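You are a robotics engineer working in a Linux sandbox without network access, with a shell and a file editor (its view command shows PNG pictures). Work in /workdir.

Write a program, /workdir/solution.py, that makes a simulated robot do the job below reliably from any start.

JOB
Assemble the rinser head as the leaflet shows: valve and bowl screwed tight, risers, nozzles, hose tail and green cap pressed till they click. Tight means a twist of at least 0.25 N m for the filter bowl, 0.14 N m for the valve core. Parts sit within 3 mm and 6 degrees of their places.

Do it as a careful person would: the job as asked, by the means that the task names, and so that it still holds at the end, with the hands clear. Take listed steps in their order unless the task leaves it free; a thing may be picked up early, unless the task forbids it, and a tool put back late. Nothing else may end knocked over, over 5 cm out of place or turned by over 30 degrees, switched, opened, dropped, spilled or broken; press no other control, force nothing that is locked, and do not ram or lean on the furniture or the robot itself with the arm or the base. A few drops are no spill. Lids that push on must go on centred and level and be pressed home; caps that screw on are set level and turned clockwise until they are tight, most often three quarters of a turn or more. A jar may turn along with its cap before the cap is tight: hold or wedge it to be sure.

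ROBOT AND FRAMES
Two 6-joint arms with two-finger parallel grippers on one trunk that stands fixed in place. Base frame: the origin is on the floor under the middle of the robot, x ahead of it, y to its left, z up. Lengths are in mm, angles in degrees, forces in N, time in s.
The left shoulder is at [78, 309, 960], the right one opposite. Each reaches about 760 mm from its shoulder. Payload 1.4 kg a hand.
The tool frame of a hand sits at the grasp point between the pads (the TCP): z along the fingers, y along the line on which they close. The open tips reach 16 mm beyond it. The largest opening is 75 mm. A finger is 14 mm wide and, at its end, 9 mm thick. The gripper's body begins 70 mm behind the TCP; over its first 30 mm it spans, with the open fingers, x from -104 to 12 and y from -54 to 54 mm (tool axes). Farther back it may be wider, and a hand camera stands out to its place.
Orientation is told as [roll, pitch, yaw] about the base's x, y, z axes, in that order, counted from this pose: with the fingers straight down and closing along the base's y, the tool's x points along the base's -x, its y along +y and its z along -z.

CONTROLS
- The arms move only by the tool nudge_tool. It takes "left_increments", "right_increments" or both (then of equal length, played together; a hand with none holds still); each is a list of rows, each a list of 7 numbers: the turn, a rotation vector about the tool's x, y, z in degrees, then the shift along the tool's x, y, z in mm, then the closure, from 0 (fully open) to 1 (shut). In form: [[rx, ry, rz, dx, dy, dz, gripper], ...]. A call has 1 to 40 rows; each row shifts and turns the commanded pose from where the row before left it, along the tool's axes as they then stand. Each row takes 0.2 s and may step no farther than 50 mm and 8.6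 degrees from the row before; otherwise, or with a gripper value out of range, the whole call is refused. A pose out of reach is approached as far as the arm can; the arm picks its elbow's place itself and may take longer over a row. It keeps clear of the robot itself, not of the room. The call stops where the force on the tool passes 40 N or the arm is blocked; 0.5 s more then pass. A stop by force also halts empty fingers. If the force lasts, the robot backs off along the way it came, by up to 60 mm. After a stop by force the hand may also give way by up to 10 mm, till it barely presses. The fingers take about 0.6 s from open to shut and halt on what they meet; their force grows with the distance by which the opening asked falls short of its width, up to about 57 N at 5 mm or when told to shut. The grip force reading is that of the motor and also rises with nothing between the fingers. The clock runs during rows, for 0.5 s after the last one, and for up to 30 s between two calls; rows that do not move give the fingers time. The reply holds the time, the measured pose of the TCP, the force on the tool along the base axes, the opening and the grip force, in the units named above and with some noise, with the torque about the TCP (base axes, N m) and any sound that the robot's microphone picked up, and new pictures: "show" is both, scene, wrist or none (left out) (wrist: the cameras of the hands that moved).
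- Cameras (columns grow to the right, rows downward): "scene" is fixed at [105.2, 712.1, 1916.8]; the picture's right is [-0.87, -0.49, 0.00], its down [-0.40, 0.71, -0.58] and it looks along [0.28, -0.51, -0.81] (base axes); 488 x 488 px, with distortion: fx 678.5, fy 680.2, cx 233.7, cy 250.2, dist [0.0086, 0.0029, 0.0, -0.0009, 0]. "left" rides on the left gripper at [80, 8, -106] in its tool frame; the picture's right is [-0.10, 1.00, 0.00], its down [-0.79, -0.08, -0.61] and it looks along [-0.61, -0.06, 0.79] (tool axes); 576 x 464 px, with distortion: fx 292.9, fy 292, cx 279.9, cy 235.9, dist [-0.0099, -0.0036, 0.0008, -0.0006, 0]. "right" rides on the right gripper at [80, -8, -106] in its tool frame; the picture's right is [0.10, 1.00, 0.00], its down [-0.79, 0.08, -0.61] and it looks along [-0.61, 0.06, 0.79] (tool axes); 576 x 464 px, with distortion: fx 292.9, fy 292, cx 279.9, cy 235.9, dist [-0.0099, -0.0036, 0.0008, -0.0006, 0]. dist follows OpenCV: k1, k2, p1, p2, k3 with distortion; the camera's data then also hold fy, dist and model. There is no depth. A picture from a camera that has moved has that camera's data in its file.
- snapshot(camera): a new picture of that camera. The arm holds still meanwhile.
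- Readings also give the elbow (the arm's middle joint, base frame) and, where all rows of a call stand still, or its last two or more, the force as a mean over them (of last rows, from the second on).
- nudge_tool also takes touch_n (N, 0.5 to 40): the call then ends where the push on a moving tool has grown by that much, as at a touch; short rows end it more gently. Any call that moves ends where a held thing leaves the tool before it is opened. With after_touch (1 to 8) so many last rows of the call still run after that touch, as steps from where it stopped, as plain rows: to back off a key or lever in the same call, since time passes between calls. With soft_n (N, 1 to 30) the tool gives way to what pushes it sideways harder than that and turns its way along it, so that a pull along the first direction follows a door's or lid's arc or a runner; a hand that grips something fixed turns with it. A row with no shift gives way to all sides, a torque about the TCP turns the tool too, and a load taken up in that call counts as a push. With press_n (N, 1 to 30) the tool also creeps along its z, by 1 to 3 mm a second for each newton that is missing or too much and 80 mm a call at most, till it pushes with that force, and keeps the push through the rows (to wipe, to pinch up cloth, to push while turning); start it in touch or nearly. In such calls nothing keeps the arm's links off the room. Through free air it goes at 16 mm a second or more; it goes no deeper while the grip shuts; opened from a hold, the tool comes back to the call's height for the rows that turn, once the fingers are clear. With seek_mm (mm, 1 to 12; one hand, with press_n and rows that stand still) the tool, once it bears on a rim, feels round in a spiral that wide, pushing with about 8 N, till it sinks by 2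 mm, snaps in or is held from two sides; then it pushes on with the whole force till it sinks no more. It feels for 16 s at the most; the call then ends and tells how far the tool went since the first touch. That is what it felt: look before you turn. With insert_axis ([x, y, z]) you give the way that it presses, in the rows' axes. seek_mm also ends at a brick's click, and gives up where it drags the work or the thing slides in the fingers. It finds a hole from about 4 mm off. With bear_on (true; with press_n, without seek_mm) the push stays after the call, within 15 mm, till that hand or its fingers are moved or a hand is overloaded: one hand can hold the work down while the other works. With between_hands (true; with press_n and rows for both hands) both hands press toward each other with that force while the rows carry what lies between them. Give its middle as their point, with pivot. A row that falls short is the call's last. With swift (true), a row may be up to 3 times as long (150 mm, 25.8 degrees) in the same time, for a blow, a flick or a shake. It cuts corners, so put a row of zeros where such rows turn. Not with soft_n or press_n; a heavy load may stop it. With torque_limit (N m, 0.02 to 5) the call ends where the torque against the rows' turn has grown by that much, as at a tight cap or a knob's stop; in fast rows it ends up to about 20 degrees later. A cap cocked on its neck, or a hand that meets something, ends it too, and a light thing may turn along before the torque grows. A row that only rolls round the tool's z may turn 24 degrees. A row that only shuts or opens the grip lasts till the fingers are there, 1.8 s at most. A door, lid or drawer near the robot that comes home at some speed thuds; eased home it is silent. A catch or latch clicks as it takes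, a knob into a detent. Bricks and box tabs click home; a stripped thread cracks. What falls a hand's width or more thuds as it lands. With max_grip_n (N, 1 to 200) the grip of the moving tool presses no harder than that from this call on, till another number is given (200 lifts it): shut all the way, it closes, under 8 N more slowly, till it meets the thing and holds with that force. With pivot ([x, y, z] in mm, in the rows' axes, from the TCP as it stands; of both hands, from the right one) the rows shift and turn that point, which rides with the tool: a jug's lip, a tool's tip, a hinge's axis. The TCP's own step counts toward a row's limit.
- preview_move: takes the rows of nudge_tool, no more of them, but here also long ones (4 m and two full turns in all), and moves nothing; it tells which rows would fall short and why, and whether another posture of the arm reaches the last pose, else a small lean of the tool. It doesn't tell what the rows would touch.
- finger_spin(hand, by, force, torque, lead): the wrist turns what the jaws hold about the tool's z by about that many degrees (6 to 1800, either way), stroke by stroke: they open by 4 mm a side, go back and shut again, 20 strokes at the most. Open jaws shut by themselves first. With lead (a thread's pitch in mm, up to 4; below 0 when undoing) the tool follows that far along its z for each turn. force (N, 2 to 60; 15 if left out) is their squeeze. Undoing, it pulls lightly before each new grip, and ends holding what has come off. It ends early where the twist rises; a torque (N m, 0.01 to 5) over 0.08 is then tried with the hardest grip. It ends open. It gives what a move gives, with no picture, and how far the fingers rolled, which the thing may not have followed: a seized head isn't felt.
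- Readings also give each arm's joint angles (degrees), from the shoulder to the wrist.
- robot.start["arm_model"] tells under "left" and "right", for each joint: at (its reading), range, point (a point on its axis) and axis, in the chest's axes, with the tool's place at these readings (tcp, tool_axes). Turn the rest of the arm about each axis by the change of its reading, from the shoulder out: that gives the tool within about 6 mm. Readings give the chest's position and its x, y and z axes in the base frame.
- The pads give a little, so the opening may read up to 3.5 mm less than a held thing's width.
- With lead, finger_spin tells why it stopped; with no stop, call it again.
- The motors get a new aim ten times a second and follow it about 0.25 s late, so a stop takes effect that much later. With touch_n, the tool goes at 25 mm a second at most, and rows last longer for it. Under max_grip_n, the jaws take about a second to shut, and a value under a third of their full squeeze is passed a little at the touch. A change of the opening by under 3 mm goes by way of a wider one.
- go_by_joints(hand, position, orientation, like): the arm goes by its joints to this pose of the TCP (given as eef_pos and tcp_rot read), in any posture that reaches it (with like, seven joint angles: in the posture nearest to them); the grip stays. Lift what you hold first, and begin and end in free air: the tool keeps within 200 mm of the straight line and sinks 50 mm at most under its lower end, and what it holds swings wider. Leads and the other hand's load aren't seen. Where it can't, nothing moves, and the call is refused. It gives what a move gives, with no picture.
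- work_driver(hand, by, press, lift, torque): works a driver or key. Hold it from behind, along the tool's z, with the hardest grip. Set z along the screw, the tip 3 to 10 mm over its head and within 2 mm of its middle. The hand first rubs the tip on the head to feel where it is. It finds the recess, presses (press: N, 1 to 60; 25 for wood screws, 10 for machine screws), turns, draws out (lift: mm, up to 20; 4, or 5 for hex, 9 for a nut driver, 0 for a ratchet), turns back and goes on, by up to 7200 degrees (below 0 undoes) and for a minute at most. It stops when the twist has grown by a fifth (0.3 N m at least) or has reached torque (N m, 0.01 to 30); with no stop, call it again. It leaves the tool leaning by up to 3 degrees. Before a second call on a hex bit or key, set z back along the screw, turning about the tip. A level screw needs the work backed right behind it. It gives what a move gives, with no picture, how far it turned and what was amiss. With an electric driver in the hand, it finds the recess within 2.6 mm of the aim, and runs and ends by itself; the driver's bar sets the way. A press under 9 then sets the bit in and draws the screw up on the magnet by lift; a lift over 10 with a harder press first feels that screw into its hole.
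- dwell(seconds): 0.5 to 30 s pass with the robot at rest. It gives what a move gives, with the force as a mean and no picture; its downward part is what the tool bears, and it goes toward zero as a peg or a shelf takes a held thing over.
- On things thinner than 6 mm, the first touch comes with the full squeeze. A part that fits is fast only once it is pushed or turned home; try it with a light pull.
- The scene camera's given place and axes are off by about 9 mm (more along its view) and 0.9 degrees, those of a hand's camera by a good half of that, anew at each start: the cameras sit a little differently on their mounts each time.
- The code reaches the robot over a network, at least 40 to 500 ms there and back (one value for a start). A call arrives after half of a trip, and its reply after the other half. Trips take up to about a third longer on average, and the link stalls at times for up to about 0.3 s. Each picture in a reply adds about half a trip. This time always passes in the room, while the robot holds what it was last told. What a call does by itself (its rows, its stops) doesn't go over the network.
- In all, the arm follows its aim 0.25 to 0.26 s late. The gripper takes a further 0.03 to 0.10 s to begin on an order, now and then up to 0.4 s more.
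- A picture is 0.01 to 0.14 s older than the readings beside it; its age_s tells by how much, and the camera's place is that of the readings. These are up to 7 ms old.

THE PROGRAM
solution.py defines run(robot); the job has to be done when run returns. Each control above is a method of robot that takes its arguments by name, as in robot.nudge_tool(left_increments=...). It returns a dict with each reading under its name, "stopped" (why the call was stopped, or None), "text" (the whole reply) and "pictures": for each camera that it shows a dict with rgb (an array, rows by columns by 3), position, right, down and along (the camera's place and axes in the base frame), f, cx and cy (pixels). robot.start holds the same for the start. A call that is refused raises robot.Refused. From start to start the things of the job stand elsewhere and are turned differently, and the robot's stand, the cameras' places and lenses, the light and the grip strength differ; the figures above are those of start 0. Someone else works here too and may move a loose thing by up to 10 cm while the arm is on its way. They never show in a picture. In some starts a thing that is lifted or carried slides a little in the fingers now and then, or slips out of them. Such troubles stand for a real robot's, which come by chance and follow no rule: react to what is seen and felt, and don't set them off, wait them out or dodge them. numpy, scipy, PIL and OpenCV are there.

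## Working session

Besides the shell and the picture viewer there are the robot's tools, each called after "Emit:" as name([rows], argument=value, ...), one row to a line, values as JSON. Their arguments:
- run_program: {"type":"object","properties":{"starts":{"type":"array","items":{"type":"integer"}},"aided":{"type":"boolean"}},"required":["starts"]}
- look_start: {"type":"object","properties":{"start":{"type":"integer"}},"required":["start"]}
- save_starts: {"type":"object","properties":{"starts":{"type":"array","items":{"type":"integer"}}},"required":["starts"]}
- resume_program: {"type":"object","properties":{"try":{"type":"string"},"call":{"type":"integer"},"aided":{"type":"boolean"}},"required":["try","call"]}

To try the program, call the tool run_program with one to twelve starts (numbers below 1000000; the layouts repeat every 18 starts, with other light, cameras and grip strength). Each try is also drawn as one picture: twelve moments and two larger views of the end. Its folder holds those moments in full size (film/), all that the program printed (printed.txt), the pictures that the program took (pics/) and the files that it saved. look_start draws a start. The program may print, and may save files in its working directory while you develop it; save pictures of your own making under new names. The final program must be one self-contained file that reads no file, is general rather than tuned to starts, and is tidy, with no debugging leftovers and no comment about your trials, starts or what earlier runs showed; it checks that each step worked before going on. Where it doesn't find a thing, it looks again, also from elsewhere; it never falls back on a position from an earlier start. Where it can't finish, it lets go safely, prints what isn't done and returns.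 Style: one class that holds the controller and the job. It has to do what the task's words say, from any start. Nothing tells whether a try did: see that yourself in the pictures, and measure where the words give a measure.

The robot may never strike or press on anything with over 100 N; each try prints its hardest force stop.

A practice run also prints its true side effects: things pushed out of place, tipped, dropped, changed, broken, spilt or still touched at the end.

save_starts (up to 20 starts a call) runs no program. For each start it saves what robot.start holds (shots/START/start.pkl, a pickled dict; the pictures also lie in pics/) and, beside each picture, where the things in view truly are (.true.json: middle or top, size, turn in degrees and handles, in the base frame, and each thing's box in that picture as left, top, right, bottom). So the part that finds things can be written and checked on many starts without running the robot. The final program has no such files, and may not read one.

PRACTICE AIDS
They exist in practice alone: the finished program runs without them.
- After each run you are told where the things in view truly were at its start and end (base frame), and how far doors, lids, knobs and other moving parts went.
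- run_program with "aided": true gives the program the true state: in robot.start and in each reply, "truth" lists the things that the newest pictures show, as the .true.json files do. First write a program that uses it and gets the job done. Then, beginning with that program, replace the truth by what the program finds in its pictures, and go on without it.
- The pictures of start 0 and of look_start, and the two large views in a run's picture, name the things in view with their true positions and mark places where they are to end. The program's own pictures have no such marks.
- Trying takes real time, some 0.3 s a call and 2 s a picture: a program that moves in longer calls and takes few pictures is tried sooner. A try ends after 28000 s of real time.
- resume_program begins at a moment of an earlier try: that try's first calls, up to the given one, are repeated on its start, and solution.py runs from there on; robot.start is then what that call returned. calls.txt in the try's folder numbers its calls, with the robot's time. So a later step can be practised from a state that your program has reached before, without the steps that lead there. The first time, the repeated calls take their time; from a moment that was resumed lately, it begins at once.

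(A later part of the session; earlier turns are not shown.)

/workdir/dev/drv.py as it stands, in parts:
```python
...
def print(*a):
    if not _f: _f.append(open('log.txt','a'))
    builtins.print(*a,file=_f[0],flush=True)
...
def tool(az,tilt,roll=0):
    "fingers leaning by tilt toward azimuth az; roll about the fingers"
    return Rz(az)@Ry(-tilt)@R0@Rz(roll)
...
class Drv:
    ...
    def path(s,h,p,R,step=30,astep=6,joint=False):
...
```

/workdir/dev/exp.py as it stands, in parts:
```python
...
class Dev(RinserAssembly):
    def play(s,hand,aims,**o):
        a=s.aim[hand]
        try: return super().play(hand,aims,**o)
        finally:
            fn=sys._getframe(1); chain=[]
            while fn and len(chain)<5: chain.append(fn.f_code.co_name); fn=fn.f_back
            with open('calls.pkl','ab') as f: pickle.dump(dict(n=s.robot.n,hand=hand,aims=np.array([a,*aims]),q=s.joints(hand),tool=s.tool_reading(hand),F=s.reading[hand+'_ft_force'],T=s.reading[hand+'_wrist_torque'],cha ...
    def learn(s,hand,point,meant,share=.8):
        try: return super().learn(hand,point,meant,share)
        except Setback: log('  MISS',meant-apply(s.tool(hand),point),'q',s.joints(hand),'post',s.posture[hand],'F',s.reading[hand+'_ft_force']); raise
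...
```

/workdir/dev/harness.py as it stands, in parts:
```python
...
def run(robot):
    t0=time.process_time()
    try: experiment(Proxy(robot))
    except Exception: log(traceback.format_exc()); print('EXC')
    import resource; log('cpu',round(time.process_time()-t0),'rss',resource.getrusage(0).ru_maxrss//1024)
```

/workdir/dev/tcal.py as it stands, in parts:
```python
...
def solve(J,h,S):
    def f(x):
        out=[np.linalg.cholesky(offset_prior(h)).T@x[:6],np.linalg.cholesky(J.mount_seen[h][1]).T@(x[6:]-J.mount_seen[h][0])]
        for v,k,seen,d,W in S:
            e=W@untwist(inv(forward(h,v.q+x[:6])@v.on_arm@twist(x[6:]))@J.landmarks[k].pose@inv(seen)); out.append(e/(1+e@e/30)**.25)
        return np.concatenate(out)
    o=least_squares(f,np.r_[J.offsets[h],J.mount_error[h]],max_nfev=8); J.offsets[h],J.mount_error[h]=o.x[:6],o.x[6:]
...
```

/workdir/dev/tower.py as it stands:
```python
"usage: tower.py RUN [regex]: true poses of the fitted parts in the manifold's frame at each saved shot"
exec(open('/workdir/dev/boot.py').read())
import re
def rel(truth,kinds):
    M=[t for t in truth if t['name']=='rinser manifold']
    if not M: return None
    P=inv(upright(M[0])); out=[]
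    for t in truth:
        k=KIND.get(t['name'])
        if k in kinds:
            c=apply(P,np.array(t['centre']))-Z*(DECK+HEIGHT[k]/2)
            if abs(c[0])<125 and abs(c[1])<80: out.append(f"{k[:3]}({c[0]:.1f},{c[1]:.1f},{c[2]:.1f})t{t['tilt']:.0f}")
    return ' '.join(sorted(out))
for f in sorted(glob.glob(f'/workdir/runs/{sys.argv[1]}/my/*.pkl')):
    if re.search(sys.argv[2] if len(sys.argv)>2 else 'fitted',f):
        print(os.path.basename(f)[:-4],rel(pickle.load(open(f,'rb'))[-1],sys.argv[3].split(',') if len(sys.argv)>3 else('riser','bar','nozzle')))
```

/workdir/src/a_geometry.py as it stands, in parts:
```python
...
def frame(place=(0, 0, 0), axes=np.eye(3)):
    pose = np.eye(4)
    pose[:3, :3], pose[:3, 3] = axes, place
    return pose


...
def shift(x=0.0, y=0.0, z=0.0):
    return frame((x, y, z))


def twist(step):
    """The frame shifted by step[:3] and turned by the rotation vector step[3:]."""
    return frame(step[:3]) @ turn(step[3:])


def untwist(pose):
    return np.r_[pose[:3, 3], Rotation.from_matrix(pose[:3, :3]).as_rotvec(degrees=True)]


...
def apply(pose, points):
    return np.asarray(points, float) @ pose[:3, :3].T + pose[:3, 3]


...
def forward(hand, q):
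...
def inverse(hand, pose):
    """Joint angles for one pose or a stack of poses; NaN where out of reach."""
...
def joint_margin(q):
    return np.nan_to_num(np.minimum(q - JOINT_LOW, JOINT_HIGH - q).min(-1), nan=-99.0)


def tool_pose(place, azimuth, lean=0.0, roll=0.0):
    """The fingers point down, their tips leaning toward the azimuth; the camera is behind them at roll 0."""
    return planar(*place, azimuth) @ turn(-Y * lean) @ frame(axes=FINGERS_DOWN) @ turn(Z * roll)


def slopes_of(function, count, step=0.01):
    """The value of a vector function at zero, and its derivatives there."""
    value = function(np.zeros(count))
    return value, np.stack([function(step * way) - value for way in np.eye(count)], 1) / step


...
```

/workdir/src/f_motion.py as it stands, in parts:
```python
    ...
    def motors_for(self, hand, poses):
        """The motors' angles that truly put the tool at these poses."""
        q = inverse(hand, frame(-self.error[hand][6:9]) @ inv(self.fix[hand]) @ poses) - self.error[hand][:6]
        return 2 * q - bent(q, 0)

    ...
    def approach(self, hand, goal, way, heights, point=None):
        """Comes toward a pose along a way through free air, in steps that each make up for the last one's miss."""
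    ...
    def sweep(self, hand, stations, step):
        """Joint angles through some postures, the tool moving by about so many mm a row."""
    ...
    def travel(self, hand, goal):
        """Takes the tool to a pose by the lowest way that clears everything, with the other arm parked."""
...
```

```bash
cd /workdir; ls runs/019_start3 | head -20; grep -v "^\[" runs/019_start3/log.txt | tail -32 | cut -c1-170; grep -v "^\[" runs/019_start16/log.txt | grep -n "arrive\|MOVE\|SETBACK" | cut -c1-150
```

```text
calls.txt
film.png
log.txt
my
printed.txt
solution.py
  ## FITTED bowl err [0.5 3.3 0. ] tilt 0.0/0 yaw -101.0 [ 68.1 -34.7   7.4] rise -0.1 clicks 0
STROKE right 246 lean 0.0 [ 0.  0. 49.]
  bearings True [ 0.4  2.2 -0.1]
  arrive 2 [-0.1 0.1 -0.6]
  stroke 240.0 off [-1.1 -1.2  0.7] calls 6 [] False
  arrive 2 [1.6 -0.  0.8]
  stroke 480.0 off [-0.9 -0.5  0.8] calls 6 [] False
  arrive 2 [1.1 -0.1 1.]
  stroke 720.0 off [-1.7 -0.4  0.4] calls 6 [] False
  arrive 3 [-1.6 -0.9 -0.6]
  stroke 960.0 off [-2.2 -1.6 -0.5] calls 6 [] False
  arrive 2 [-0.8 -4.4 2.2]
  stroke 1134.0 off [-3.5 -5.2  2. ] calls 15 [0.2  0.24 0.31 0.37 0.36 0.38 0.35 0.59] True
CHECKPOINT step 9 call 262
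MOVE core right final -0 > 0 cost 7 t 491.3
  bearings True [ 0.7 -4.3 -0.9]
  ## track core err [ 0.4 -0.1  0.1] tilt 0.0/0 yaw -143.0  [ 1.  -1.2 -0.1] same
SETBACK the right hand met something | pick approach learn
MOVE core right final -0 > 0 cost 7 t 503.1
  bearings True [ 0.1 -2.1 -0.7]
  ## track core err [ 0.4 -0.  -0. ] tilt 0.0/0 yaw -143.0  [-0.   0.1 -0.1] same
SETBACK the right hand met something | pick approach learn
MOVE core right final -0 > 0 cost 7 t 511.2
  bearings True [-0.2 -2.3 -0.5]
  ## track core err [ 0.3 -0.2  0.2] tilt 0.0/0 yaw -143.0  [-0.  -0.2  0.2] same
SETBACK the right hand met something | pick approach learn
MOVE core right final -0 > 0 cost 7 t 519.3
  bearings True [ 0.4 -2.2 -0.6]
  ## track core err [ 0.3 -0.1  0.3] tilt 0.0/0 yaw -143.0  [0.  0.2 0. ] same
SETBACK the right hand met something | pick approach learn
ABORT
cpu 67 rss 275
3:MOVE riser left to [494. -76. 749.] -30 > -30 cost 16 t 96.9
6:  arrive 1 [-0.1 -0.7 -0.7]
10:MOVE riser right final 0 > 0 cost 7 t 138.6
13:  arrive 2 [1.8 -0.6 3.6]
24:MOVE riser left to [494.   4. 749.] -15 > -15 cost 16 t 200.3
27:  arrive 1 [0.1 -0.2 -0.1]
31:MOVE riser right final -15 > -15 cost 9 t 242.4
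34:  arrive 2 [0.2 -0.6 -0.1]
44:MOVE bar left to [566. -36. 749.] -31 > -30 cost 28 t 309.1
47:  arrive 2 [3.7 -1.  2.7]
51:MOVE bar right final -24 > -20 cost 15 t 349.6
54:  arrive 4 [1.5 -0.9 0.9]
65:MOVE nozzle right final -0 > 0 cost 9 t 422.6
68:  arrive 4 [-3.6 -2.8 -5.2]
69:SETBACK the fingers met something beside the nozzle | pick
70:MOVE nozzle right final -0 > 0 cost 9 t 438.9
73:  arrive 1 [-0.6 -0. -0.9]
83:SETBACK the nozzle did not stay in its seat | fit
88:MOVE nozzle right final 15 > 15 cost 14 t 517.3
91:  arrive 2 [-1.6 -1.7 -5.]
93:SETBACK the nozzle sits awry in the fingers | fit enter line_up
96:MOVE nozzle right final 0 > 0 cost 10 t 564.6
99:  arrive 4 [-2.1 -1.2 -4.5]
101:SETBACK the nozzle sits awry in the fingers | fit enter line_up
```

```bash
cd /workdir; for s in 3 8 13 16; do echo "== $s"; grep "TRY" runs/019_start$s/log.txt | cut -c3-150; done; python3 dev/tower.py 019_start13 "held_bowl|fitted|look_bowl" bowl,cartridge,seal | tail -12
```

```text
== 3
TRY seal True n 3 [0.8 -0.1 5.4] [-0.1 0.1 -1.] low 6:[0.9 -0.1 -5.] clicks 0
TRY cartridge True n 5 [-2.  1.1 3.1] [1. -0.4 1.8] low 20:[-0.2 -1.9 -16.8] clicks 0
TRY bowl False n 2 [0.3 -0.  5.3] [-0.7 -0.3 -1.2] low 4:[0.5 -0.1 -1.1] press 8.0 [-0.3 -0.8 -2.5] clicks 0
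TRY bowl True n 2 [-0.1 0.2 5.1] [-0.7 -0.5 0.3] low 6:[-0.7 -1. -3.1] clicks 0
== 8
TRY riser True n 5 [-1.1 -0.8 1.5] [1.4 -0.6 4.9] low 12:[0.7 -0.1 -7.5] press 8.0 [1.1 -1.8 -14.9] clicks 1
TRY riser True n 5 [-0.3 0.3 5.2] [1.3 -0.3 1.8] low 4:[1.8 -0.6 -1.2] press 8.0 [0.2  0.7 -14.2] clicks 2
TRY bar False n 5 [-0.5 0.5 4.5] [0.9 -0.5 3.1] low 8:[-0.5 0.2 -4.9] press 8.0 [0.4 -2.1 -2.4] clicks 1
TRY bar True n 5 [0.9 -1.1 7.1] [-1.4 1.4 -0.6] low 4:[0. -1.3 -0.] clicks 2
== 13
TRY seal True n 2 [0.5 -0.1 4.6] [0.3 0.1 1.] low 6:[0.  0.1 -3.4] press 8.0 [0.1 0.8 -4.5] clicks 0
TRY cartridge True n 2 [0.1 0.6 4.3] [-0. -0.4 1.9] low 6:[1.1 0.2 -4.2] press 8.0 [0.1  1.2 -15.8] clicks 0
TRY bowl False n 2 [0.5 -0.1 6.2] [1.5 1.2 -1.] low 4:[0.6 -2.5 -0.4] press 8.0 [1.7 -0.1 -1.5] clicks 0
TRY bowl False n 2 [0.1 -0.  5.] [1.5 0.5 3.3] low 6:[0.5 0.3 -4.9] press 8.0 [2.1 -0.2 -1.5] clicks 0
TRY bowl False n 2 [-0.7 -0.1 4.1] [-0.5 -1.7 -1.3] low 4:[0.2 -1.  0.] press 8.0 [-0.4 -2.7 -1.6] clicks 0
TRY bowl False n 3 [0.1 0.9 4.7] [-0.4 0.7 -1.2] low 4:[0.1 0. -0.2] press 8.0 [-0.7 1.9 -1.4] clicks 0
TRY bowl False n 5 [-0.5 0.2 2.] [1.7 -1.7 -1.5] low 4:[0.2 -0.1 0.2] press 8.0 [1.9 -1.3 -1.3] clicks 0
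TRY bowl False n 5 [-1.1 -0.1 2.4] [-0.7 2.7 2.3] low 6:[2.7 -1.1 -3.9] press 8.0 [1.8 1.8 -1.3] clicks 0
TRY bowl False n 5 [-2.6 -0.6 -1.1] [-2.8 0.7 -1.3] low 4:[0.3 0.1 0.5] press 8.0 [-2.5 0.3 -1.2] clicks 0
TRY bowl False n 5 [-2.1 -1.8 -1.8] [-1.9 -1.3 -1.1] low 4:[-0. -0.1 -0.1] press 8.0 [-1.4 -1. -0.8] clicks 0
TRY bowl False n 5 [-2.  0.5 2.2] [-1.9 1.5 2.5] low 4:[0.5 0.1 -0.1] press 8.0 [-0.3 0.7 2.9] clicks 0
TRY bowl False n 5 [-4.6 -1.1 2.4] [-5.  1.8 2.6] low 4:[0.1 -0.3 -0.1] press 8.0 [0.3 0.1 -0.9] clicks 0
TRY bowl False n 5 [-1.9 1.2 1.8] [-1.9 1.3 2.6] low 4:[-0. -0.1 -0.] press 8.0 [-1.3 1.9 2.3] clicks 0
TRY bowl False n 5 [-2.9 -0.1 -1.3] [-2.5 -0.6 -1.1] low 4:[-0. -0.1 -0.1] press 8.0 [-2.3 0.3 -0.5] clicks 0
== 16
TRY riser True n 2 [-0.4 0.5 5.7] [-0.3 -0.  0.9] low 16:[1.1  0.1 -13.6] clicks 0
TRY riser True n 4 [-0.5 -0.1 3.8] [-0.5 -1.1 -0.9] low 16:[1.1  0.7 -13.6] clicks 2
TRY bar True n 5 [-5.2 1.8 0.1] [-4.8 1.8 -0.] low 4:[0.2 0.8 -0.2] press 8.0 [1.5  0.5 -12.7] clicks 2
TRY nozzle True n 5 [-0.1 0.3 4.2] [-0.3 0.7 -0.5] low 14:[0.1  0.5 -13.5] clicks 2
0165_look_bowl car(68.1,-35.7,-0.6)t0 sea(68.1,-35.7,-0.7)t0
0174_held_bowl car(68.1,-35.7,-0.6)t0 sea(68.1,-35.7,-0.7)t0
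0176_held_bowl bow(65.5,-38.2,78.4)t1 car(68.1,-35.7,-0.6)t0 sea(68.1,-35.7,-0.7)t0
0180_held_bowl bow(67.1,-35.9,22.4)t2 car(68.1,-35.7,-0.6)t0 sea(68.1,-35.7,-0.7)t0
0224_held_bowl bow(67.5,-33.7,79.4)t1 car(68.5,-33.5,-0.6)t0 sea(68.5,-33.5,-0.7)t0
0229_held_bowl bow(68.3,-32.5,20.4)t2 car(68.5,-33.5,-0.6)t0 sea(68.5,-33.5,-0.7)t0
0284_held_bowl bow(68.5,-32.5,77.4)t2 car(68.1,-35.7,-0.6)t0 sea(67.9,-34.7,-0.7)t0
0288_held_bowl bow(67.1,-35.9,15.4)t1 car(68.1,-35.7,-0.6)t0 sea(67.9,-34.7,-0.7)t0
0342_held_bowl car(67.7,-34.7,-0.6)t0 sea(67.7,-34.7,-0.7)t0
0352_look_bowl car(67.7,-34.7,-0.6)t0 sea(67.7,-34.7,-0.7)t0
0359_look_bowl car(67.7,-34.7,-0.6)t0 sea(67.7,-34.7,-0.7)t0
0365_look_bowl car(67.7,-34.7,-0.6)t0 sea(67.7,-34.7,-0.7)t0
```

```bash
cd /workdir; sed -n 1,75p src/b_shapes.py
```

```text
# ---------------------------------------------------------------- the shapes of things

TABLE = 740.0
BENCH = np.array([[300.0, -480.0], [700.0, 520.0]])  # the stretch that the arms work on, as far as it is table


def block(colour, size, at):
    """A box whose underside has its middle at the given point."""
    half = np.array(size) / 2
    return Record(colour=colour, half=half, middle=at + half * Z, radii=None)


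def drum(colour, low, high, radii, bore=0.0, at=(0.0, 0.0)):
    """An upright cylinder or cone, with a bore; with no height it is only a mark on a face."""
    radii = np.ones(2) * radii
    half = np.array([radii.max(), radii.max(), (high - low) / 2])
    return Record(colour=colour, half=half, middle=np.r_[at, (low + high) / 2], radii=radii, bore=bore, round=False)


def hoop(colour, radius, cord):
    """A level ring of round cord."""
    return Record(**{**vars(drum(colour, 0, 2 * cord, radius + cord, radius - cord)), "round": True})


DECK = 24.6  # height of the manifold's top face
RISER_PORTS = ((-60.0, 46.0), (60.0, 46.0))
HOSE_PORT, VALVE_BOSS, NECK = (-90.0, -35.0), (-22.0, -35.0), (68.0, -35.0)
BAR_HOLES = (-75.0, -25.0, 25.0, 75.0)

SHAPES = {
    "manifold": [block("grey", (239.3, 149.5, 20.6), (0, 0, DECK - 20.6)),
                 *(drum("blue", DECK, DECK + 1.8, 12.4, 8.2, port) for port in RISER_PORTS),
                 drum("blue", DECK, DECK + 1.8, 10.35, 6.1, HOSE_PORT),
                 drum("brass", DECK, DECK + 6.3, 11.25, 7.4, VALVE_BOSS),
                 drum("grey", DECK, DECK + 11, 18.35, 15.7, NECK), drum("grey", DECK, DECK + 14.4, 5.45, 0, NECK)],
    "board": [block("wood", (299.5, 209.6, 9), (0, 0, 0)), block("wood", (290, 39.8, 16.6), (0, -78, 9)),
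              block("wood", (9.5, 56, 7.5), (0, 0, 9)),
              *(drum("brown", 25.6, 25.6, r, 0, (50 * k - 125, -78)) for k, r in enumerate([5.7] * 4 + [6.6, 7.6]))],
    "bar": [block("blue", (195.4, 25.4, 25.4), (0, 0, 0.3)), *(drum("navy", 26, 26, 5.35, 0, (x, 0)) for x in BAR_HOLES)],
    "riser": [drum("white", 0, 60, 8, 4.7)],
    "nozzle": [drum("yellow", 0, 8.2, 4.85), drum("yellow", 8.2, 18, 9.1), drum("yellow", 18, 25, (9.1, 5)),
               drum("black", 25, 25, 1.05)],
    "seal": [hoop("red", 21.7, 2.1)],
    "cartridge": [drum("blue", 0, 2.2, 14.8, 6.05), drum("white", 2.2, 57.8, 14.6), drum("blue", 57.8, 60, 14.8, 6.05)],
    "bowl": [drum("black", 0, 12, 24.9, 20), drum("glass", 12, 61.3, 23.7), drum("glass", 61.3, 64, (23.7, 21.2))],
    "core": [drum("steel", 0, 15, 6.85), drum("steel", 15, 28.9, 12.1), drum("steel", 28.9, 38.6, 4),
             drum("steel", 38.6, 40, (4, 3))],
    "cap": [drum("green", 0, 10, 8.6), drum("green", 10, 18, 17.3), drum("green", 18, 21, (17.3, 15))],
    "tail": [drum("brass", 0, 14, 5.9), drum("brass", 14, 26.6, 9.9), drum("brass", 26.6, 46, 5.7, 2.9)],
}
LANDMARKS = ("manifold", "board")
PARTS = {"bar": 1, "seal": 1, "cap": 1, "nozzle": 4, "cartridge": 1, "riser": 2, "bowl": 1, "tail": 1, "core": 1}
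KEY_COLOUR = {"bar": "blue", "seal": "red", "cap": "green", "nozzle": "yellow", "cartridge": "white", "riser": "white",
              "bowl": "glass", "tail": "brass", "core": "steel"}
TILTS = {"bar": (0,), "seal": (0,), "cap": (0, 49, 180), "nozzle": (0, 90, 122, 180), "cartridge": (0, 90),
         "riser": (0, 90), "bowl": (0, 90, 180), "tail": (0, 90), "core": (0, 71, 90, 126)}  # how each can rest
BOTH_WAYS_UP = ("riser", "cartridge", "seal")
SHINY = ("core", "tail", "bowl")  # these take on the colours round them, so their edges count for more
LEAST_SCORE = {"core": 0.45, "bowl": 0.55, "tail": 0.7}  # these show their colour less plainly than the others
HEIGHT = {kind: max(s.middle[2] + s.half[2] for s in shape) for kind, shape in SHAPES.items()}
RADIUS = {kind: max(s.half[1] for s in shape) for kind, shape in SHAPES.items()}
SIZE = {kind: norm([max(s.half[0] for s in shape), RADIUS[kind] * (shape[0].radii is None), HEIGHT[kind] / 2]) + 1
        for kind, shape in SHAPES.items()}


def middle_of(thing):
    return apply(thing.pose, Z * HEIGHT[thing.kind] / 2)


def distance_to(shape, points):
    """Signed distance from points, given in the shape's own frame, to its surface."""
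    nearest = np.full(points.shape[:-1], np.inf)
    for solid in shape:
        local = points - solid.middle
        if solid.radii is None:
```

```bash
cd /workdir; cp -r src /tmp/src_021
cat > dev/exp_now.py <<'E'
class T(Dev):
    mode='A'
    def follow(s,hand,path,loads=0.0,**o):
        if s.mode=='A': return super().follow(hand,path,loads,**o)
        aims=[]
        for q in np.add(path,s.bias[hand]):
            moves=np.abs(q-s.anchor[hand])>0.1
            s.sense[hand]=np.where(moves,np.sign(q-s.anchor[hand]),s.sense[hand]); s.anchor[hand]=np.where(moves,q,s.anchor[hand])
            aims.append(q+s.sense[hand]*(JOINT_LAG+BACKLASH)*[1,1,1,1,1,0])
        aims=np.array(aims+aims[-1:]*2); aims[:,5]+=0.65*(-1)**np.arange(len(aims))[::-1]*-1
        s.posture[hand]=path[-1]
        return s.play(hand,[forward(hand,q) for q in [*aims,np.r_[aims[-1,:5],q[5]]]],**o)
    def degauss(s,hand,q):
        rows=[q+JOINT_LAG*[1,1,-1,1,1,1]*a*(-1)**k for k,a in enumerate((1.7,1.45,1.25,1.05,.9,.75,.6)) for _ in (0,1)]
        s.play(hand,[forward(hand,r) for r in rows+[q+.6*np.eye(6)[5],q-.6*np.eye(6)[5],q]])
def experiment(robot):
    J=T(robot); robot.verbose=0; rng=np.random.default_rng(START); out=[]
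    J.relief=lambda but=():np.full((700,380,4),790,np.float32)
    for trial in range(7):
        hand=HANDS[trial%3!=0]
        while True:
            az=rng.uniform(-10,50)*SIDE[hand]; r=rng.uniform(340,540); lean=rng.uniform(-22,12)+(r-440)/8
            P=tool_pose(SHOULDER[hand]*[1,1,0]+[r*np.cos(np.radians(az)),r*np.sin(np.radians(az)),850],az+rng.uniform(-25,25),lean)
            if min(joint_margin(J.motors_for(hand,np.array([P,shift(z=55)@P]))))>6: break
        foot=np.array([0,0,rng.choice([15,40])])
        for mode in 'ABC':
            J.mode='A' if mode=='A' else 'B'; J.held[hand]=None
            J.travel(hand,shift(rng.uniform(-60,0),rng.uniform(-60,60),90)@P); J.travel(hand,shift(z=55)@P); M=[]
            miss=lambda h,pt=np.zeros(3):M.append(apply(J.tool(hand),pt)-apply(P,pt)-Z*h)
            try:
              if mode!='C':
                for h in (30,22,12,5,0,0,0): J.approach(hand,P,Z,(h,),np.zeros(3)); miss(h)
                J.held[hand]=Record(kind='riser',in_hand=frame(foot),width=-10)
                for h,sh in ((7,.9),(5,.7),(5,.6),(5,.5)):
                    J.dip(hand,P,(h+4,h)); miss(h,foot); J.learn(hand,foot,apply(P,foot)+Z*h,sh)
                J.dip(hand,P,(5,0)); miss(0,foot)
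              else:
                b=USUAL_BIAS.copy()
                for h in (30,12,5,0,0):
                    q=J.motors_for(hand,shift(z=h)@P); J.follow(hand,J.sweep(hand,[J.posture[hand],q],7)); J.degauss(hand,q+b); miss(h); b=b+q-J.motors_for(hand,J.tool(hand))
            except Setback as e: log(e)
            J.held[hand]=None; out.append((mode,hand,r,lean,np.array(M))); log(mode,hand[0],round(r),round(lean),' '.join('%.1f'%norm(m) for m in M))
    pickle.dump(out,open('out.pkl','wb'))
E
```

```text
(no output)
```

Emit:
run_program(starts=[3,8,13,16], aided=true)

```text
start 3: the program ran to its end; ended at 17 s after 11 calls; force stops 0; side effects: none; picture: runs/022_start3/film.png
truly, at the start (base frame, mm): rinser manifold middle [432.0, -364.0, 760.0], turned -101.0 degrees; bowl seal middle [490.0, 90.0, 759.0], turned -90.0 degrees; filter cartridge middle [587.0, -228.0, 770.0], turned -119.0 degrees; spray bar middle [664.0, 156.0, 753.0], turned 88.0 degrees; filter bowl middle [564.0, 49.0, 781.0], turned -113.0 degrees; hose tail middle [607.0, -83.0, 763.0], turned -56.0 degrees; valve core middle [399.0, -79.0, 760.0], turned -143.0 degrees; valve cap middle [439.0, -152.0, 750.0], turned -104.0 degrees; riser pipe middle [496.0, 288.0, 770.0], turned 14.0 degrees; riser pipe middle [626.0, -30.0, 770.0], turned 156.0 degrees; spray nozzle middle [415.0, 305.0, 753.0], turned -73.0 degrees; spray nozzle middle [475.0, -78.0, 753.0], turned -114.0 degrees; spray nozzle middle [407.0, 263.0, 753.0], turned 14.0 degrees; spray nozzle middle [533.0, 172.0, 762.0], turned -5.0 degrees; rinser parts board middle [490.0, 90.0, 753.0], turned -90.0 degrees
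truly, at the end (base frame, mm): rinser manifold middle [432.0, -364.0, 760.0], turned -101.0 degrees; bowl seal middle [490.0, 90.0, 759.0], turned -90.0 degrees; filter cartridge middle [587.0, -228.0, 770.0], turned -119.0 degrees; spray bar middle [664.0, 156.0, 753.0], turned 88.0 degrees; filter bowl middle [564.0, 49.0, 781.0], turned -113.0 degrees; hose tail middle [607.0, -83.0, 763.0], turned -56.0 degrees; valve core middle [399.0, -79.0, 760.0], turned -143.0 degrees; valve cap middle [439.0, -152.0, 750.0], turned -104.0 degrees; riser pipe middle [626.0, -30.0, 770.0], turned 156.0 degrees; spray nozzle middle [415.0, 305.0, 753.0], turned -73.0 degrees; spray nozzle middle [475.0, -78.0, 753.0], turned -114.0 degrees; spray nozzle middle [407.0, 263.0, 753.0], turned 14.0 degrees; rinser parts board middle [490.0, 90.0, 753.0], turned -90.0 degrees
EXC

start 8: the program ran to its end; ended at 20 s after 11 calls; force stops 0; side effects: none; picture: runs/022_start8/film.png
truly, at the start (base frame, mm): rinser manifold middle [548.0, -301.0, 760.0], turned -173.0 degrees; bowl seal middle [490.0, 40.0, 759.0], turned -90.0 degrees; filter cartridge middle [371.0, 228.0, 770.0], turned 127.0 degrees; spray bar middle [522.0, 211.0, 753.0], turned 0.0 degrees; filter bowl middle [470.0, -58.0, 781.0], turned -82.0 degrees; hose tail middle [373.0, -242.0, 763.0], turned 150.0 degrees; valve core middle [633.0, -72.0, 760.0], turned 133.0 degrees; valve cap middle [377.0, -183.0, 750.0], turned -161.0 degrees; riser pipe middle [623.0, 152.0, 770.0], turned -29.0 degrees; riser pipe middle [633.0, -21.0, 770.0], turned -54.0 degrees; spray nozzle middle [523.0, -28.0, 762.0], turned 74.0 degrees; spray nozzle middle [374.0, 6.0, 753.0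], turned -51.0 degrees; spray nozzle middle [556.0, 143.0, 762.0], turned -122.0 degrees; spray nozzle middle [486.0, 146.0, 762.0], turned 154.0 degrees; rinser parts board middle [490.0, 40.0, 753.0], turned -90.0 degrees
truly, at the end (base frame, mm): rinser manifold middle [548.0, -301.0, 760.0], turned -173.0 degrees; bowl seal middle [490.0, 40.0, 759.0], turned -90.0 degrees; filter cartridge middle [371.0, 228.0, 770.0], turned 127.0 degrees; spray bar middle [522.0, 211.0, 753.0], turned 0.0 degrees; filter bowl middle [470.0, -58.0, 781.0], turned -82.0 degrees; hose tail middle [373.0, -242.0, 763.0], turned 150.0 degrees; valve core middle [633.0, -72.0, 760.0], turned 133.0 degrees; valve cap middle [377.0, -183.0, 750.0], turned -161.0 degrees; riser pipe middle [623.0, 152.0, 770.0], turned -29.0 degrees; riser pipe middle [633.0, -21.0, 770.0], turned -54.0 degrees; spray nozzle middle [523.0, -28.0, 762.0], turned 74.0 degrees; spray nozzle middle [374.0, 6.0, 753.0], turned -51.0 degrees; spray nozzle middle [556.0, 143.0, 762.0], turned -122.0 degrees; spray nozzle middle [486.0, 146.0, 762.0], turned 154.0 degrees; rinser parts board middle [490.0, 40.0, 753.0], turned -90.0 degrees
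EXC

start 13: the program ran to its end; ended at 22 s after 11 calls; force stops 0; side effects: none; picture: runs/022_start13/film.png
truly, at the start (base frame, mm): rinser manifold middle [474.0, -157.0, 760.0], turned -11.0 degrees; bowl seal middle [490.0, 190.0, 759.0], turned -90.0 degrees; filter cartridge middle [643.0, -63.0, 770.0], turned 131.0 degrees; spray bar middle [560.0, 232.0, 762.0], turned -90.0 degrees; filter bowl middle [643.0, 200.0, 772.0], turned -130.0 degrees; hose tail middle [480.0, 396.0, 763.0], turned -7.0 degrees; valve core middle [613.0, 78.0, 760.0], turned 152.0 degrees; valve cap middle [430.0, -12.0, 750.0], turned -77.0 degrees; riser pipe middle [599.0, 1.0, 770.0], turned -22.0 degrees; riser pipe middle [495.0, -7.0, 770.0], turned 119.0 degrees; spray nozzle middle [535.0, 109.0, 762.0], turned 90.0 degrees; spray nozzle middle [473.0, 303.0, 762.0], turned -72.0 degrees; spray nozzle middle [554.0, 367.0, 753.0], turned -127.0 degrees; spray nozzle middle [610.0, 301.0, 753.0], turned -16.0 degrees; rinser parts board middle [490.0, 190.0, 753.0], turned -90.0 degrees
truly, at the end (base frame, mm): rinser manifold middle [474.0, -157.0, 760.0], turned -11.0 degrees; bowl seal middle [490.0, 190.0, 759.0], turned -90.0 degrees; filter cartridge middle [643.0, -63.0, 770.0], turned 131.0 degrees; spray bar middle [560.0, 232.0, 762.0], turned -90.0 degrees; filter bowl middle [643.0, 200.0, 772.0], turned -130.0 degrees; hose tail middle [480.0, 396.0, 763.0], turned -7.0 degrees; valve core middle [613.0, 78.0, 760.0], turned 152.0 degrees; valve cap middle [430.0, -12.0, 750.0], turned -77.0 degrees; riser pipe middle [599.0, 1.0, 770.0], turned -22.0 degrees; riser pipe middle [495.0, -7.0, 770.0], turned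 119.0 degrees; spray nozzle middle [535.0, 109.0, 762.0], turned 90.0 degrees; spray nozzle middle [473.0, 303.0, 762.0], turned -72.0 degrees; spray nozzle middle [554.0, 367.0, 753.0], turned -127.0 degrees; spray nozzle middle [610.0, 301.0, 753.0], turned -16.0 degrees; rinser parts board middle [490.0, 190.0, 753.0], turned -90.0 degrees; leaflet middle [840.0, 173.0, 873.0], turned -76.0 degrees
EXC

start 16: the program ran to its end; ended at 21 s after 11 calls; force stops 0; side effects: none; picture: runs/022_start16/film.png
truly, at the start (base frame, mm): rinser manifold middle [516.0, -320.0, 760.0], turned -94.0 degrees; bowl seal middle [513.0, 56.0, 759.0], turned -94.0 degrees; filter cartridge middle [524.0, -134.0, 770.0], turned 49.0 degrees; spray bar middle [585.0, 93.0, 762.0], turned -94.0 degrees; filter bowl middle [683.0, 124.0, 772.0], turned 87.0 degrees; hose tail middle [530.0, 183.0, 772.0], turned 115.0 degrees; valve core middle [621.0, -134.0, 760.0], turned -12.0 degrees; valve cap middle [671.0, 28.0, 750.0], turned -65.0 degrees; riser pipe middle [435.0, 281.0, 770.0], turned 134.0 degrees; riser pipe middle [504.0, 293.0, 770.0], turned 127.0 degrees; spray nozzle middle [572.0, -75.0, 762.0], turned 92.0 degrees; spray nozzle middle [481.0, -53.0, 762.0], turned 134.0 degrees; spray nozzle middle [491.0, 253.0, 753.0], turned 132.0 degrees; spray nozzle middle [645.0, -214.0, 753.0], turned -92.0 degrees; rinser parts board middle [513.0, 56.0, 753.0], turned -94.0 degrees
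truly, at the end (base frame, mm): rinser manifold middle [516.0, -320.0, 760.0], turned -94.0 degrees; bowl seal middle [513.0, 56.0, 759.0], turned -94.0 degrees; filter cartridge middle [524.0, -134.0, 770.0], turned 49.0 degrees; spray bar middle [585.0, 93.0, 762.0], turned -94.0 degrees; filter bowl middle [683.0, 124.0, 772.0], turned 87.0 degrees; hose tail middle [530.0, 183.0, 772.0], turned 115.0 degrees; valve core middle [621.0, -134.0, 760.0], turned -12.0 degrees; valve cap middle [671.0, 28.0, 750.0], turned -65.0 degrees; riser pipe middle [435.0, 281.0, 770.0], turned 134.0 degrees; riser pipe middle [504.0, 293.0, 770.0], turned 127.0 degrees; spray nozzle middle [572.0, -75.0, 762.0], turned 92.0 degrees; spray nozzle middle [481.0, -53.0, 762.0], turned 134.0 degrees; spray nozzle middle [491.0, 253.0, 753.0], turned 132.0 degrees; spray nozzle middle [645.0, -214.0, 753.0], turned -92.0 degrees; rinser parts board middle [513.0, 56.0, 753.0], turned -94.0 degrees
EXC
```

```bash
cd /workdir; tail -3 runs/022_start3/log.txt; cat > dev/mock.py <<'E'
"smoke test of motion experiments: python3 dev/mock.py (kinematic arm with deadband and tolerant IK)"
import os; os.makedirs('/tmp/mock_start3',exist_ok=True); os.chdir('/tmp/mock_start3'); open('log.txt','w')
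exec(open('/workdir/dev/harness.py').read())
class Mock:
    class Refused(Exception): pass
    def __init__(s):
        s.q={h:inverse(h,PARK[h]) for h in HANDS}; s.t=dict(s.q); s.aim=dict(PARK); s.time=0; s.start=s.read()
    def read(s):
        r=dict(time_s=s.time,stopped=None,text='')
        for h in HANDS:
            T=forward(h,s.q[h]); r.update({h+'_eef_pos':T[:3,3],h+'_tcp_rot':Rotation.from_matrix(T[:3,:3]@FINGERS_DOWN).as_euler('xyz',degrees=True),h+'_ft_force':np.zeros(3),h+'_wrist_torque':np.zeros(3),h+'_finger_gap':30,h+'_finger_force':0,h+'_joint angles':np.insert(s.q[h],2,0)})
        return r
    def nudge_tool(s,**k):
        for h in HANDS:
            for row in k.get(h+'_increments',[]):
                assert norm(row[:3])<=8.6 and norm(row[3:6])<=50
                st=np.roll(row[:6],3)
                for f in (.5,1):
                    A=s.aim[h]@twist(st*f)
                    for _ in range(30):
                        e,Jm=slopes_of(lambda c:untwist(inv(A)@forward(h,s.t[h]+c))*np.r_[[1e-3]*3,[np.pi/180]*3],6); Jm=Jm*180/np.pi
                        if norm(e[:3])<1e-3 and norm(e[3:])<.008: break
                        s.t[h]=s.t[h]-np.degrees(Jm.T@np.linalg.solve(Jm@Jm.T+.01*np.eye(6),e))
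                    s.q[h]=np.clip(s.q[h],s.t[h]-JOINT_LAG*1.1,s.t[h]+JOINT_LAG*.9)
                s.aim[h]=A; s.time+=.2
        s.time+=.7; return s.read()
run(Mock()); print(open('log.txt').read()[-3000:])
E
sed -i 's/    mode=.A.$/    mode="A"; _d=[]; _m=np.zeros(3)/' dev/exp_now.py; export OMP_NUM_THREADS=1 OPENBLAS_NUM_THREADS=1; time python3 dev/mock.py
```

```text
AttributeError: 'T' object has no attribute '_d'

cpu 0 rss 107
A l 387 -1 2.6 2.0 0.6 0.5 0.3 0.8 0.8 0.9 0.4 0.1 0.0 0.0
B l 387 -1 1.7 1.1 0.2 0.0 0.0 0.0 0.0 0.1 0.0 0.0 0.0 0.1
C l 387 -1 2.4 0.2 0.1 0.0 0.0
A r 397 -5 2.8 1.1 0.2 0.6 0.8 1.1 1.1 1.9 0.2 0.1 0.0 0.1
B r 397 -5 0.9 1.1 0.2 0.1 0.0 0.1 0.1 0.1 0.0 0.0 0.0 0.1
C r 397 -5 2.5 0.2 0.3 0.4 0.1
A r 434 4 3.1 1.2 0.3 0.7 0.9 1.0 1.1 1.9 0.2 0.1 0.0 0.7
B r 434 4 1.3 1.2 0.3 0.1 0.1 0.1 0.1 0.2 0.0 0.0 0.0 0.1
C r 434 4 2.8 0.2 0.3 0.4 0.0
A l 492 14 2.7 1.4 0.9 0.3 0.9 0.4 0.4 0.4 0.1 0.0 0.0 0.0
B l 492 14 0.8 1.4 0.4 0.1 0.1 0.2 0.2 0.4 0.1 0.0 0.0 0.0
C l 492 14 4.2 0.4 0.7 0.1 0.0
A r 453 11 3.1 1.6 0.8 0.5 0.9 0.9 1.2 1.9 0.2 0.1 0.0 0.1
B r 453 11 1.5 1.3 0.3 0.1 0.0 0.1 0.1 0.1 0.0 0.0 0.0 0.1
C r 453 11 2.8 0.3 0.2 0.1 0.1
A r 383 0 2.4 2.0 0.6 0.5 0.3 0.8 0.8 0.7 0.1 0.0 0.0 0.1
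B r 383 0 2.0 1.3 0.3 0.1 0.0 0.0 0.0 0.4 0.1 0.0 0.0 0.1
C r 383 0 2.0 0.2 0.1 0.0 0.0
A l 449 10 3.0 1.7 0.8 0.5 0.9 0.9 1.2 2.0 0.2 0.1 0.0 0.1
B l 449 10 1.5 1.2 0.3 0.1 0.0 0.0 0.0 0.3 0.0 0.0 0.0 0.1
C l 449 10 2.8 0.4 0.1 0.1 0.0
cpu 30 rss 103

real	0m31.358s
user	0m31.254s
sys	0m0.088s
```

Emit:
run_program(starts=[3,8,16], aided=true)

```text
start 3: the program ran to its end; ended at 621 s after 285 calls; force stops 0; side effects: none; picture: runs/023_start3/film.png
truly, at the start (base frame, mm): rinser manifold middle [432.0, -364.0, 760.0], turned -101.0 degrees; bowl seal middle [490.0, 90.0, 759.0], turned -90.0 degrees; filter cartridge middle [587.0, -228.0, 770.0], turned -119.0 degrees; spray bar middle [664.0, 156.0, 753.0], turned 88.0 degrees; filter bowl middle [564.0, 49.0, 781.0], turned -113.0 degrees; hose tail middle [607.0, -83.0, 763.0], turned -56.0 degrees; valve core middle [399.0, -79.0, 760.0], turned -143.0 degrees; valve cap middle [439.0, -152.0, 750.0], turned -104.0 degrees; riser pipe middle [496.0, 288.0, 770.0], turned 14.0 degrees; riser pipe middle [626.0, -30.0, 770.0], turned 156.0 degrees; spray nozzle middle [415.0, 305.0, 753.0], turned -73.0 degrees; spray nozzle middle [475.0, -78.0, 753.0], turned -114.0 degrees; spray nozzle middle [407.0, 263.0, 753.0], turned 14.0 degrees; spray nozzle middle [533.0, 172.0, 762.0], turned -5.0 degrees; rinser parts board middle [490.0, 90.0, 753.0], turned -90.0 degrees
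truly, at the end (base frame, mm): rinser manifold middle [432.0, -364.0, 760.0], turned -101.0 degrees; bowl seal middle [490.0, 90.0, 759.0], turned -90.0 degrees; filter cartridge middle [587.0, -228.0, 770.0], turned -119.0 degrees; spray bar middle [664.0, 156.0, 753.0], turned 88.0 degrees; filter bowl middle [564.0, 49.0, 781.0], turned -113.0 degrees; hose tail middle [607.0, -83.0, 763.0], turned -56.0 degrees; valve core middle [399.0, -79.0, 760.0], turned -143.0 degrees; valve cap middle [439.0, -152.0, 750.0], turned -104.0 degrees; riser pipe middle [496.0, 288.0, 770.0], turned 14.0 degrees; riser pipe middle [626.0, -30.0, 770.0], turned 156.0 degrees; spray nozzle middle [415.0, 305.0, 753.0], turned -73.0 degrees; spray nozzle middle [475.0, -78.0, 753.0], turned -114.0 degrees; spray nozzle middle [407.0, 263.0, 753.0], turned 14.0 degrees; spray nozzle middle [533.0, 172.0, 762.0], turned -5.0 degrees; rinser parts board middle [490.0, 90.0, 753.0], turned -90.0 degrees; leaflet middle [855.0, 61.0, 873.0], turned -108.0 degrees

start 8: the program ran to its end; ended at 695 s after 285 calls; force stops 0; side effects: none; picture: runs/023_start8/film.png
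truly, at the start (base frame, mm): rinser manifold middle [548.0, -301.0, 760.0], turned -173.0 degrees; bowl seal middle [490.0, 40.0, 759.0], turned -90.0 degrees; filter cartridge middle [371.0, 228.0, 770.0], turned 127.0 degrees; spray bar middle [522.0, 211.0, 753.0], turned 0.0 degrees; filter bowl middle [470.0, -58.0, 781.0], turned -82.0 degrees; hose tail middle [373.0, -242.0, 763.0], turned 150.0 degrees; valve core middle [633.0, -72.0, 760.0], turned 133.0 degrees; valve cap middle [377.0, -183.0, 750.0], turned -161.0 degrees; riser pipe middle [623.0, 152.0, 770.0], turned -29.0 degrees; riser pipe middle [633.0, -21.0, 770.0], turned -54.0 degrees; spray nozzle middle [523.0, -28.0, 762.0], turned 74.0 degrees; spray nozzle middle [374.0, 6.0, 753.0], turned -51.0 degrees; spray nozzle middle [556.0, 143.0, 762.0], turned -122.0 degrees; spray nozzle middle [486.0, 146.0, 762.0], turned 154.0 degrees; rinser parts board middle [490.0, 40.0, 753.0], turned -90.0 degrees
truly, at the end (base frame, mm): rinser manifold middle [548.0, -301.0, 760.0], turned -173.0 degrees; bowl seal middle [490.0, 40.0, 759.0], turned -90.0 degrees; filter cartridge middle [371.0, 228.0, 770.0], turned 127.0 degrees; spray bar middle [522.0, 211.0, 753.0], turned 0.0 degrees; filter bowl middle [470.0, -58.0, 781.0], turned -82.0 degrees; hose tail middle [373.0, -242.0, 763.0], turned 150.0 degrees; valve core middle [633.0, -72.0, 760.0], turned 133.0 degrees; valve cap middle [377.0, -183.0, 750.0], turned -161.0 degrees; riser pipe middle [623.0, 152.0, 770.0], turned -29.0 degrees; riser pipe middle [633.0, -21.0, 770.0], turned -54.0 degrees; spray nozzle middle [523.0, -28.0, 762.0], turned 74.0 degrees; spray nozzle middle [374.0, 6.0, 753.0], turned -51.0 degrees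; spray nozzle middle [556.0, 143.0, 762.0], turned -122.0 degrees; spray nozzle middle [486.0, 146.0, 762.0], turned 154.0 degrees; rinser parts board middle [490.0, 40.0, 753.0], turned -90.0 degrees; leaflet middle [844.0, 30.0, 873.0], turned -103.0 degrees

start 16: the program ran to its end; ended at 692 s after 285 calls; force stops 0; side effects: none; picture: runs/023_start16/film.png
truly, at the start (base frame, mm): rinser manifold middle [516.0, -320.0, 760.0], turned -94.0 degrees; bowl seal middle [513.0, 56.0, 759.0], turned -94.0 degrees; filter cartridge middle [524.0, -134.0, 770.0], turned 49.0 degrees; spray bar middle [585.0, 93.0, 762.0], turned -94.0 degrees; filter bowl middle [683.0, 124.0, 772.0], turned 87.0 degrees; hose tail middle [530.0, 183.0, 772.0], turned 115.0 degrees; valve core middle [621.0, -134.0, 760.0], turned -12.0 degrees; valve cap middle [671.0, 28.0, 750.0], turned -65.0 degrees; riser pipe middle [435.0, 281.0, 770.0], turned 134.0 degrees; riser pipe middle [504.0, 293.0, 770.0], turned 127.0 degrees; spray nozzle middle [572.0, -75.0, 762.0], turned 92.0 degrees; spray nozzle middle [481.0, -53.0, 762.0], turned 134.0 degrees; spray nozzle middle [491.0, 253.0, 753.0], turned 132.0 degrees; spray nozzle middle [645.0, -214.0, 753.0], turned -92.0 degrees; rinser parts board middle [513.0, 56.0, 753.0], turned -94.0 degrees
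truly, at the end (base frame, mm): rinser manifold middle [516.0, -320.0, 760.0], turned -94.0 degrees; bowl seal middle [513.0, 56.0, 759.0], turned -94.0 degrees; filter cartridge middle [524.0, -134.0, 770.0], turned 49.0 degrees; spray bar middle [585.0, 93.0, 762.0], turned -94.0 degrees; filter bowl middle [683.0, 124.0, 772.0], turned 87.0 degrees; hose tail middle [530.0, 183.0, 772.0], turned 115.0 degrees; valve core middle [621.0, -134.0, 760.0], turned -12.0 degrees; valve cap middle [671.0, 28.0, 750.0], turned -65.0 degrees; riser pipe middle [435.0, 281.0, 770.0], turned 134.0 degrees; riser pipe middle [504.0, 293.0, 770.0], turned 127.0 degrees; spray nozzle middle [572.0, -75.0, 762.0], turned 92.0 degrees; spray nozzle middle [481.0, -53.0, 762.0], turned 134.0 degrees; spray nozzle middle [491.0, 253.0, 753.0], turned 132.0 degrees; rinser parts board middle [513.0, 56.0, 753.0], turned -94.0 degrees; leaflet middle [845.0, -67.0, 873.0], turned -91.0 degrees
```

```bash
cd /workdir; for m in A B C; do cat runs/023_*/log.txt | grep "^$m "; done; cat runs/023_*/log.txt | grep -v "^[ABC] " | cut -c1-200
```

```text
A l 344 -4 1.9 2.4 1.0 2.1 1.0 1.3 0.7 2.1 1.7 1.3 0.9 1.0
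A r 475 10 4.8 4.4 2.0 2.1 1.4 1.6 2.1 1.2 4.1 3.1 1.6 1.9
A r 443 4 3.6 4.9 2.4 2.4 1.8 1.8 2.4 3.4 2.4 2.4 2.0 0.7
A l 352 -12 5.3 1.1 0.9 2.8 1.0 1.3 1.4 1.2 3.6 2.5 0.2 1.6
A r 395 0 3.7 1.8 1.5 2.0 1.3 1.0 1.1 1.5 1.1 1.6 2.0 1.8
A r 513 19 3.5 3.8 1.2 1.5 0.8 0.7 3.0 2.1 0.4 2.2 1.5 2.1
A l 447 11 9.6 4.6 4.4 0.4 4.3 2.8 1.7 1.9 1.2 1.6 2.3 0.9
A l 387 -1 1.6 2.5 2.2 2.4 2.0 2.5 2.0 2.1 0.8 0.4 0.4 0.7
A r 397 -5 3.0 2.2 3.9 0.8 3.0 1.1 2.5 0.8 0.3 2.1 0.8 0.7
A r 434 4 8.0 4.2 4.0 4.0 5.1 7.7 11.0 13.3 15.3 19.1 21.9 24.9
A l 492 14 2.9 1.0 6.3 0.6 0.5 0.6 1.2 5.4 2.5 5.3 1.7 0.9
A r 453 11 9.2 2.7 4.5 3.2 4.8 7.0 7.9 10.0 12.1 15.4 17.6 20.1
A r 383 0 6.9 2.7 2.5 2.5 1.2 2.3 2.5 1.5 2.0 3.9 5.1 7.1
A l 449 10 2.3 1.6 2.6 0.9 1.4 2.4 1.2 0.4 1.0 0.4 0.7 1.4
A l 379 -2 1.1 2.8 3.3 0.8 1.3 1.2 2.4 0.5 0.9 2.3 1.2 2.0
A r 432 1 3.4 2.4 1.8 2.8 3.9 3.5 1.9 1.8 0.9 1.6 1.3 2.3
A r 388 -7 3.2 1.1 3.0 3.0 0.5 1.0 0.6 1.6 1.3 1.5 1.0 0.8
A l 354 -8 2.4 2.0 2.2 1.7 0.6 0.7 1.3 2.1 1.3 1.5 0.4 0.3
A r 496 18 5.0 1.5 2.6 1.8 0.8 0.7 2.0 1.4 1.5 0.9 1.6 2.5
A r 483 17 4.6 0.3 3.4 0.3 2.0 1.6 3.5 2.7 1.1 1.6 3.1 0.8
A l 462 4 5.3 5.1 3.9 1.8 4.2 0.7 0.6 2.4 4.1 0.9 1.9 2.4
B l 344 -4 2.5 2.1 0.9 0.4 1.0 1.5 2.0 2.4 1.1 1.3 0.8 0.7
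B r 475 10 2.2 1.3 2.2 1.7 2.7 2.8 3.9 4.8 1.5 1.4 3.0 0.9
B r 443 4 2.2 2.7 1.4 0.6 3.1 1.4 2.0 0.9 0.4 2.9 0.2 0.8
B l 352 -12 2.7 2.0 1.2 1.8 2.2 5.0 4.5 1.5 0.9 1.1 1.6 0.4
B r 395 0 2.5 0.9 0.8 0.8 0.6 1.3 1.5 0.6 1.4 0.4 0.5 3.8
B r 513 19 2.9 0.5 1.8 0.5 0.6 1.7 6.3 1.5 0.6 2.3 0.9 4.6
B l 447 11 12.4 2.8 2.2 2.7 1.8 2.7 4.1 3.3 1.1 1.6 3.7 1.5
B l 387 -1 1.0 1.2 1.4 1.9 2.0 0.7 4.2 3.0 2.1 1.5 1.7 0.9
B r 397 -5 2.4 0.8 1.7 1.5 0.8 1.2 2.0 0.6 2.3 2.2 0.6 0.4
B r 434 4 10.5 4.3 3.5 5.0 8.4 10.0 12.6 15.9 18.5 21.5 24.2 26.6
B l 492 14 5.5 2.4 3.4 4.3 1.6 3.8 1.9 3.1 2.5 0.5 0.9 2.8
B r 453 11 9.4 4.2 2.8 4.8 6.4 6.9 9.4 13.1 15.4 17.1 19.9 21.9
B r 383 0 10.4 2.3 3.0 2.6 2.6 3.4 5.0 6.1 8.4 11.1 13.8 16.3
B l 449 10 2.5 1.4 1.0 1.2 1.2 5.1 1.0 1.6 0.6 1.7 1.0 1.3
B l 379 -2 3.5 1.0 1.6 1.3 0.9 1.3 3.1 2.5 1.0 0.7 0.3 2.2
B r 432 1 5.1 1.5 2.8 0.9 2.0 1.3 2.3 3.6 0.4 5.0 0.6 1.5
B r 388 -7 3.6 2.4 1.8 3.4 1.0 1.0 6.0 6.2 1.0 0.6 2.0 1.4
B l 354 -8 3.1 1.5 1.9 0.8 1.4 1.9 3.1 1.2 1.4 1.6 1.0 0.6
B r 496 18 6.0 2.3 1.8 1.1 2.5 1.5 1.6 1.4 1.9 4.0 1.6 2.0
B r 483 17 5.5 2.0 1.8 1.0 1.7 0.3 1.5 0.7 0.8 1.9 2.3 2.9
B l 462 4 6.3 4.1 4.7 2.0 3.0 2.1 1.3 4.4 2.2 5.3 8.8 12.1
C l 344 -4 2.3 1.2 1.1 0.4 1.1
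C r 475 10 2.2 1.1 4.5 1.0 0.9
C r 443 4 4.2 2.2 2.2 0.5 0.5
C l 352 -12 10.9 2.8 1.2 1.2 1.0
C r 395 0 2.1 1.2 1.7 1.2 1.3
C r 513 19 4.4 1.9 1.5 2.5 3.2
C l 447 11 9.9 1.1 1.3 1.8 2.0
C l 387 -1 3.0 1.8 1.2 1.2 1.1
C r 397 -5 10.5 1.4 0.8 1.5 1.5
C r 434 4 8.9 2.4 1.1 2.0 2.9
C l 492 14 4.1 2.0 1.2 0.7 0.7
C r 453 11 8.7 1.3 4.2 2.4 1.7
C r 383 0 7.2 1.7 1.8 0.5 2.1
C l 449 10 2.5 1.6 2.1 1.3 0.9
C l 379 -2 3.5 2.3 2.0 1.2 1.1
C r 432 1 2.3 2.4 1.3 1.5 1.7
C r 388 -7 3.0 2.1 0.6 3.6 1.6
C l 354 -8 3.1 1.7 1.6 0.9 1.9
C r 496 18 4.1 3.0 6.2 4.9 1.7
C r 483 17 4.8 2.6 2.9 5.8 1.7
C l 462 4 5.1 2.6 3.2 5.4 1.0
cpu 7 rss 108
cpu 7 rss 108
cpu 7 rss 107
```

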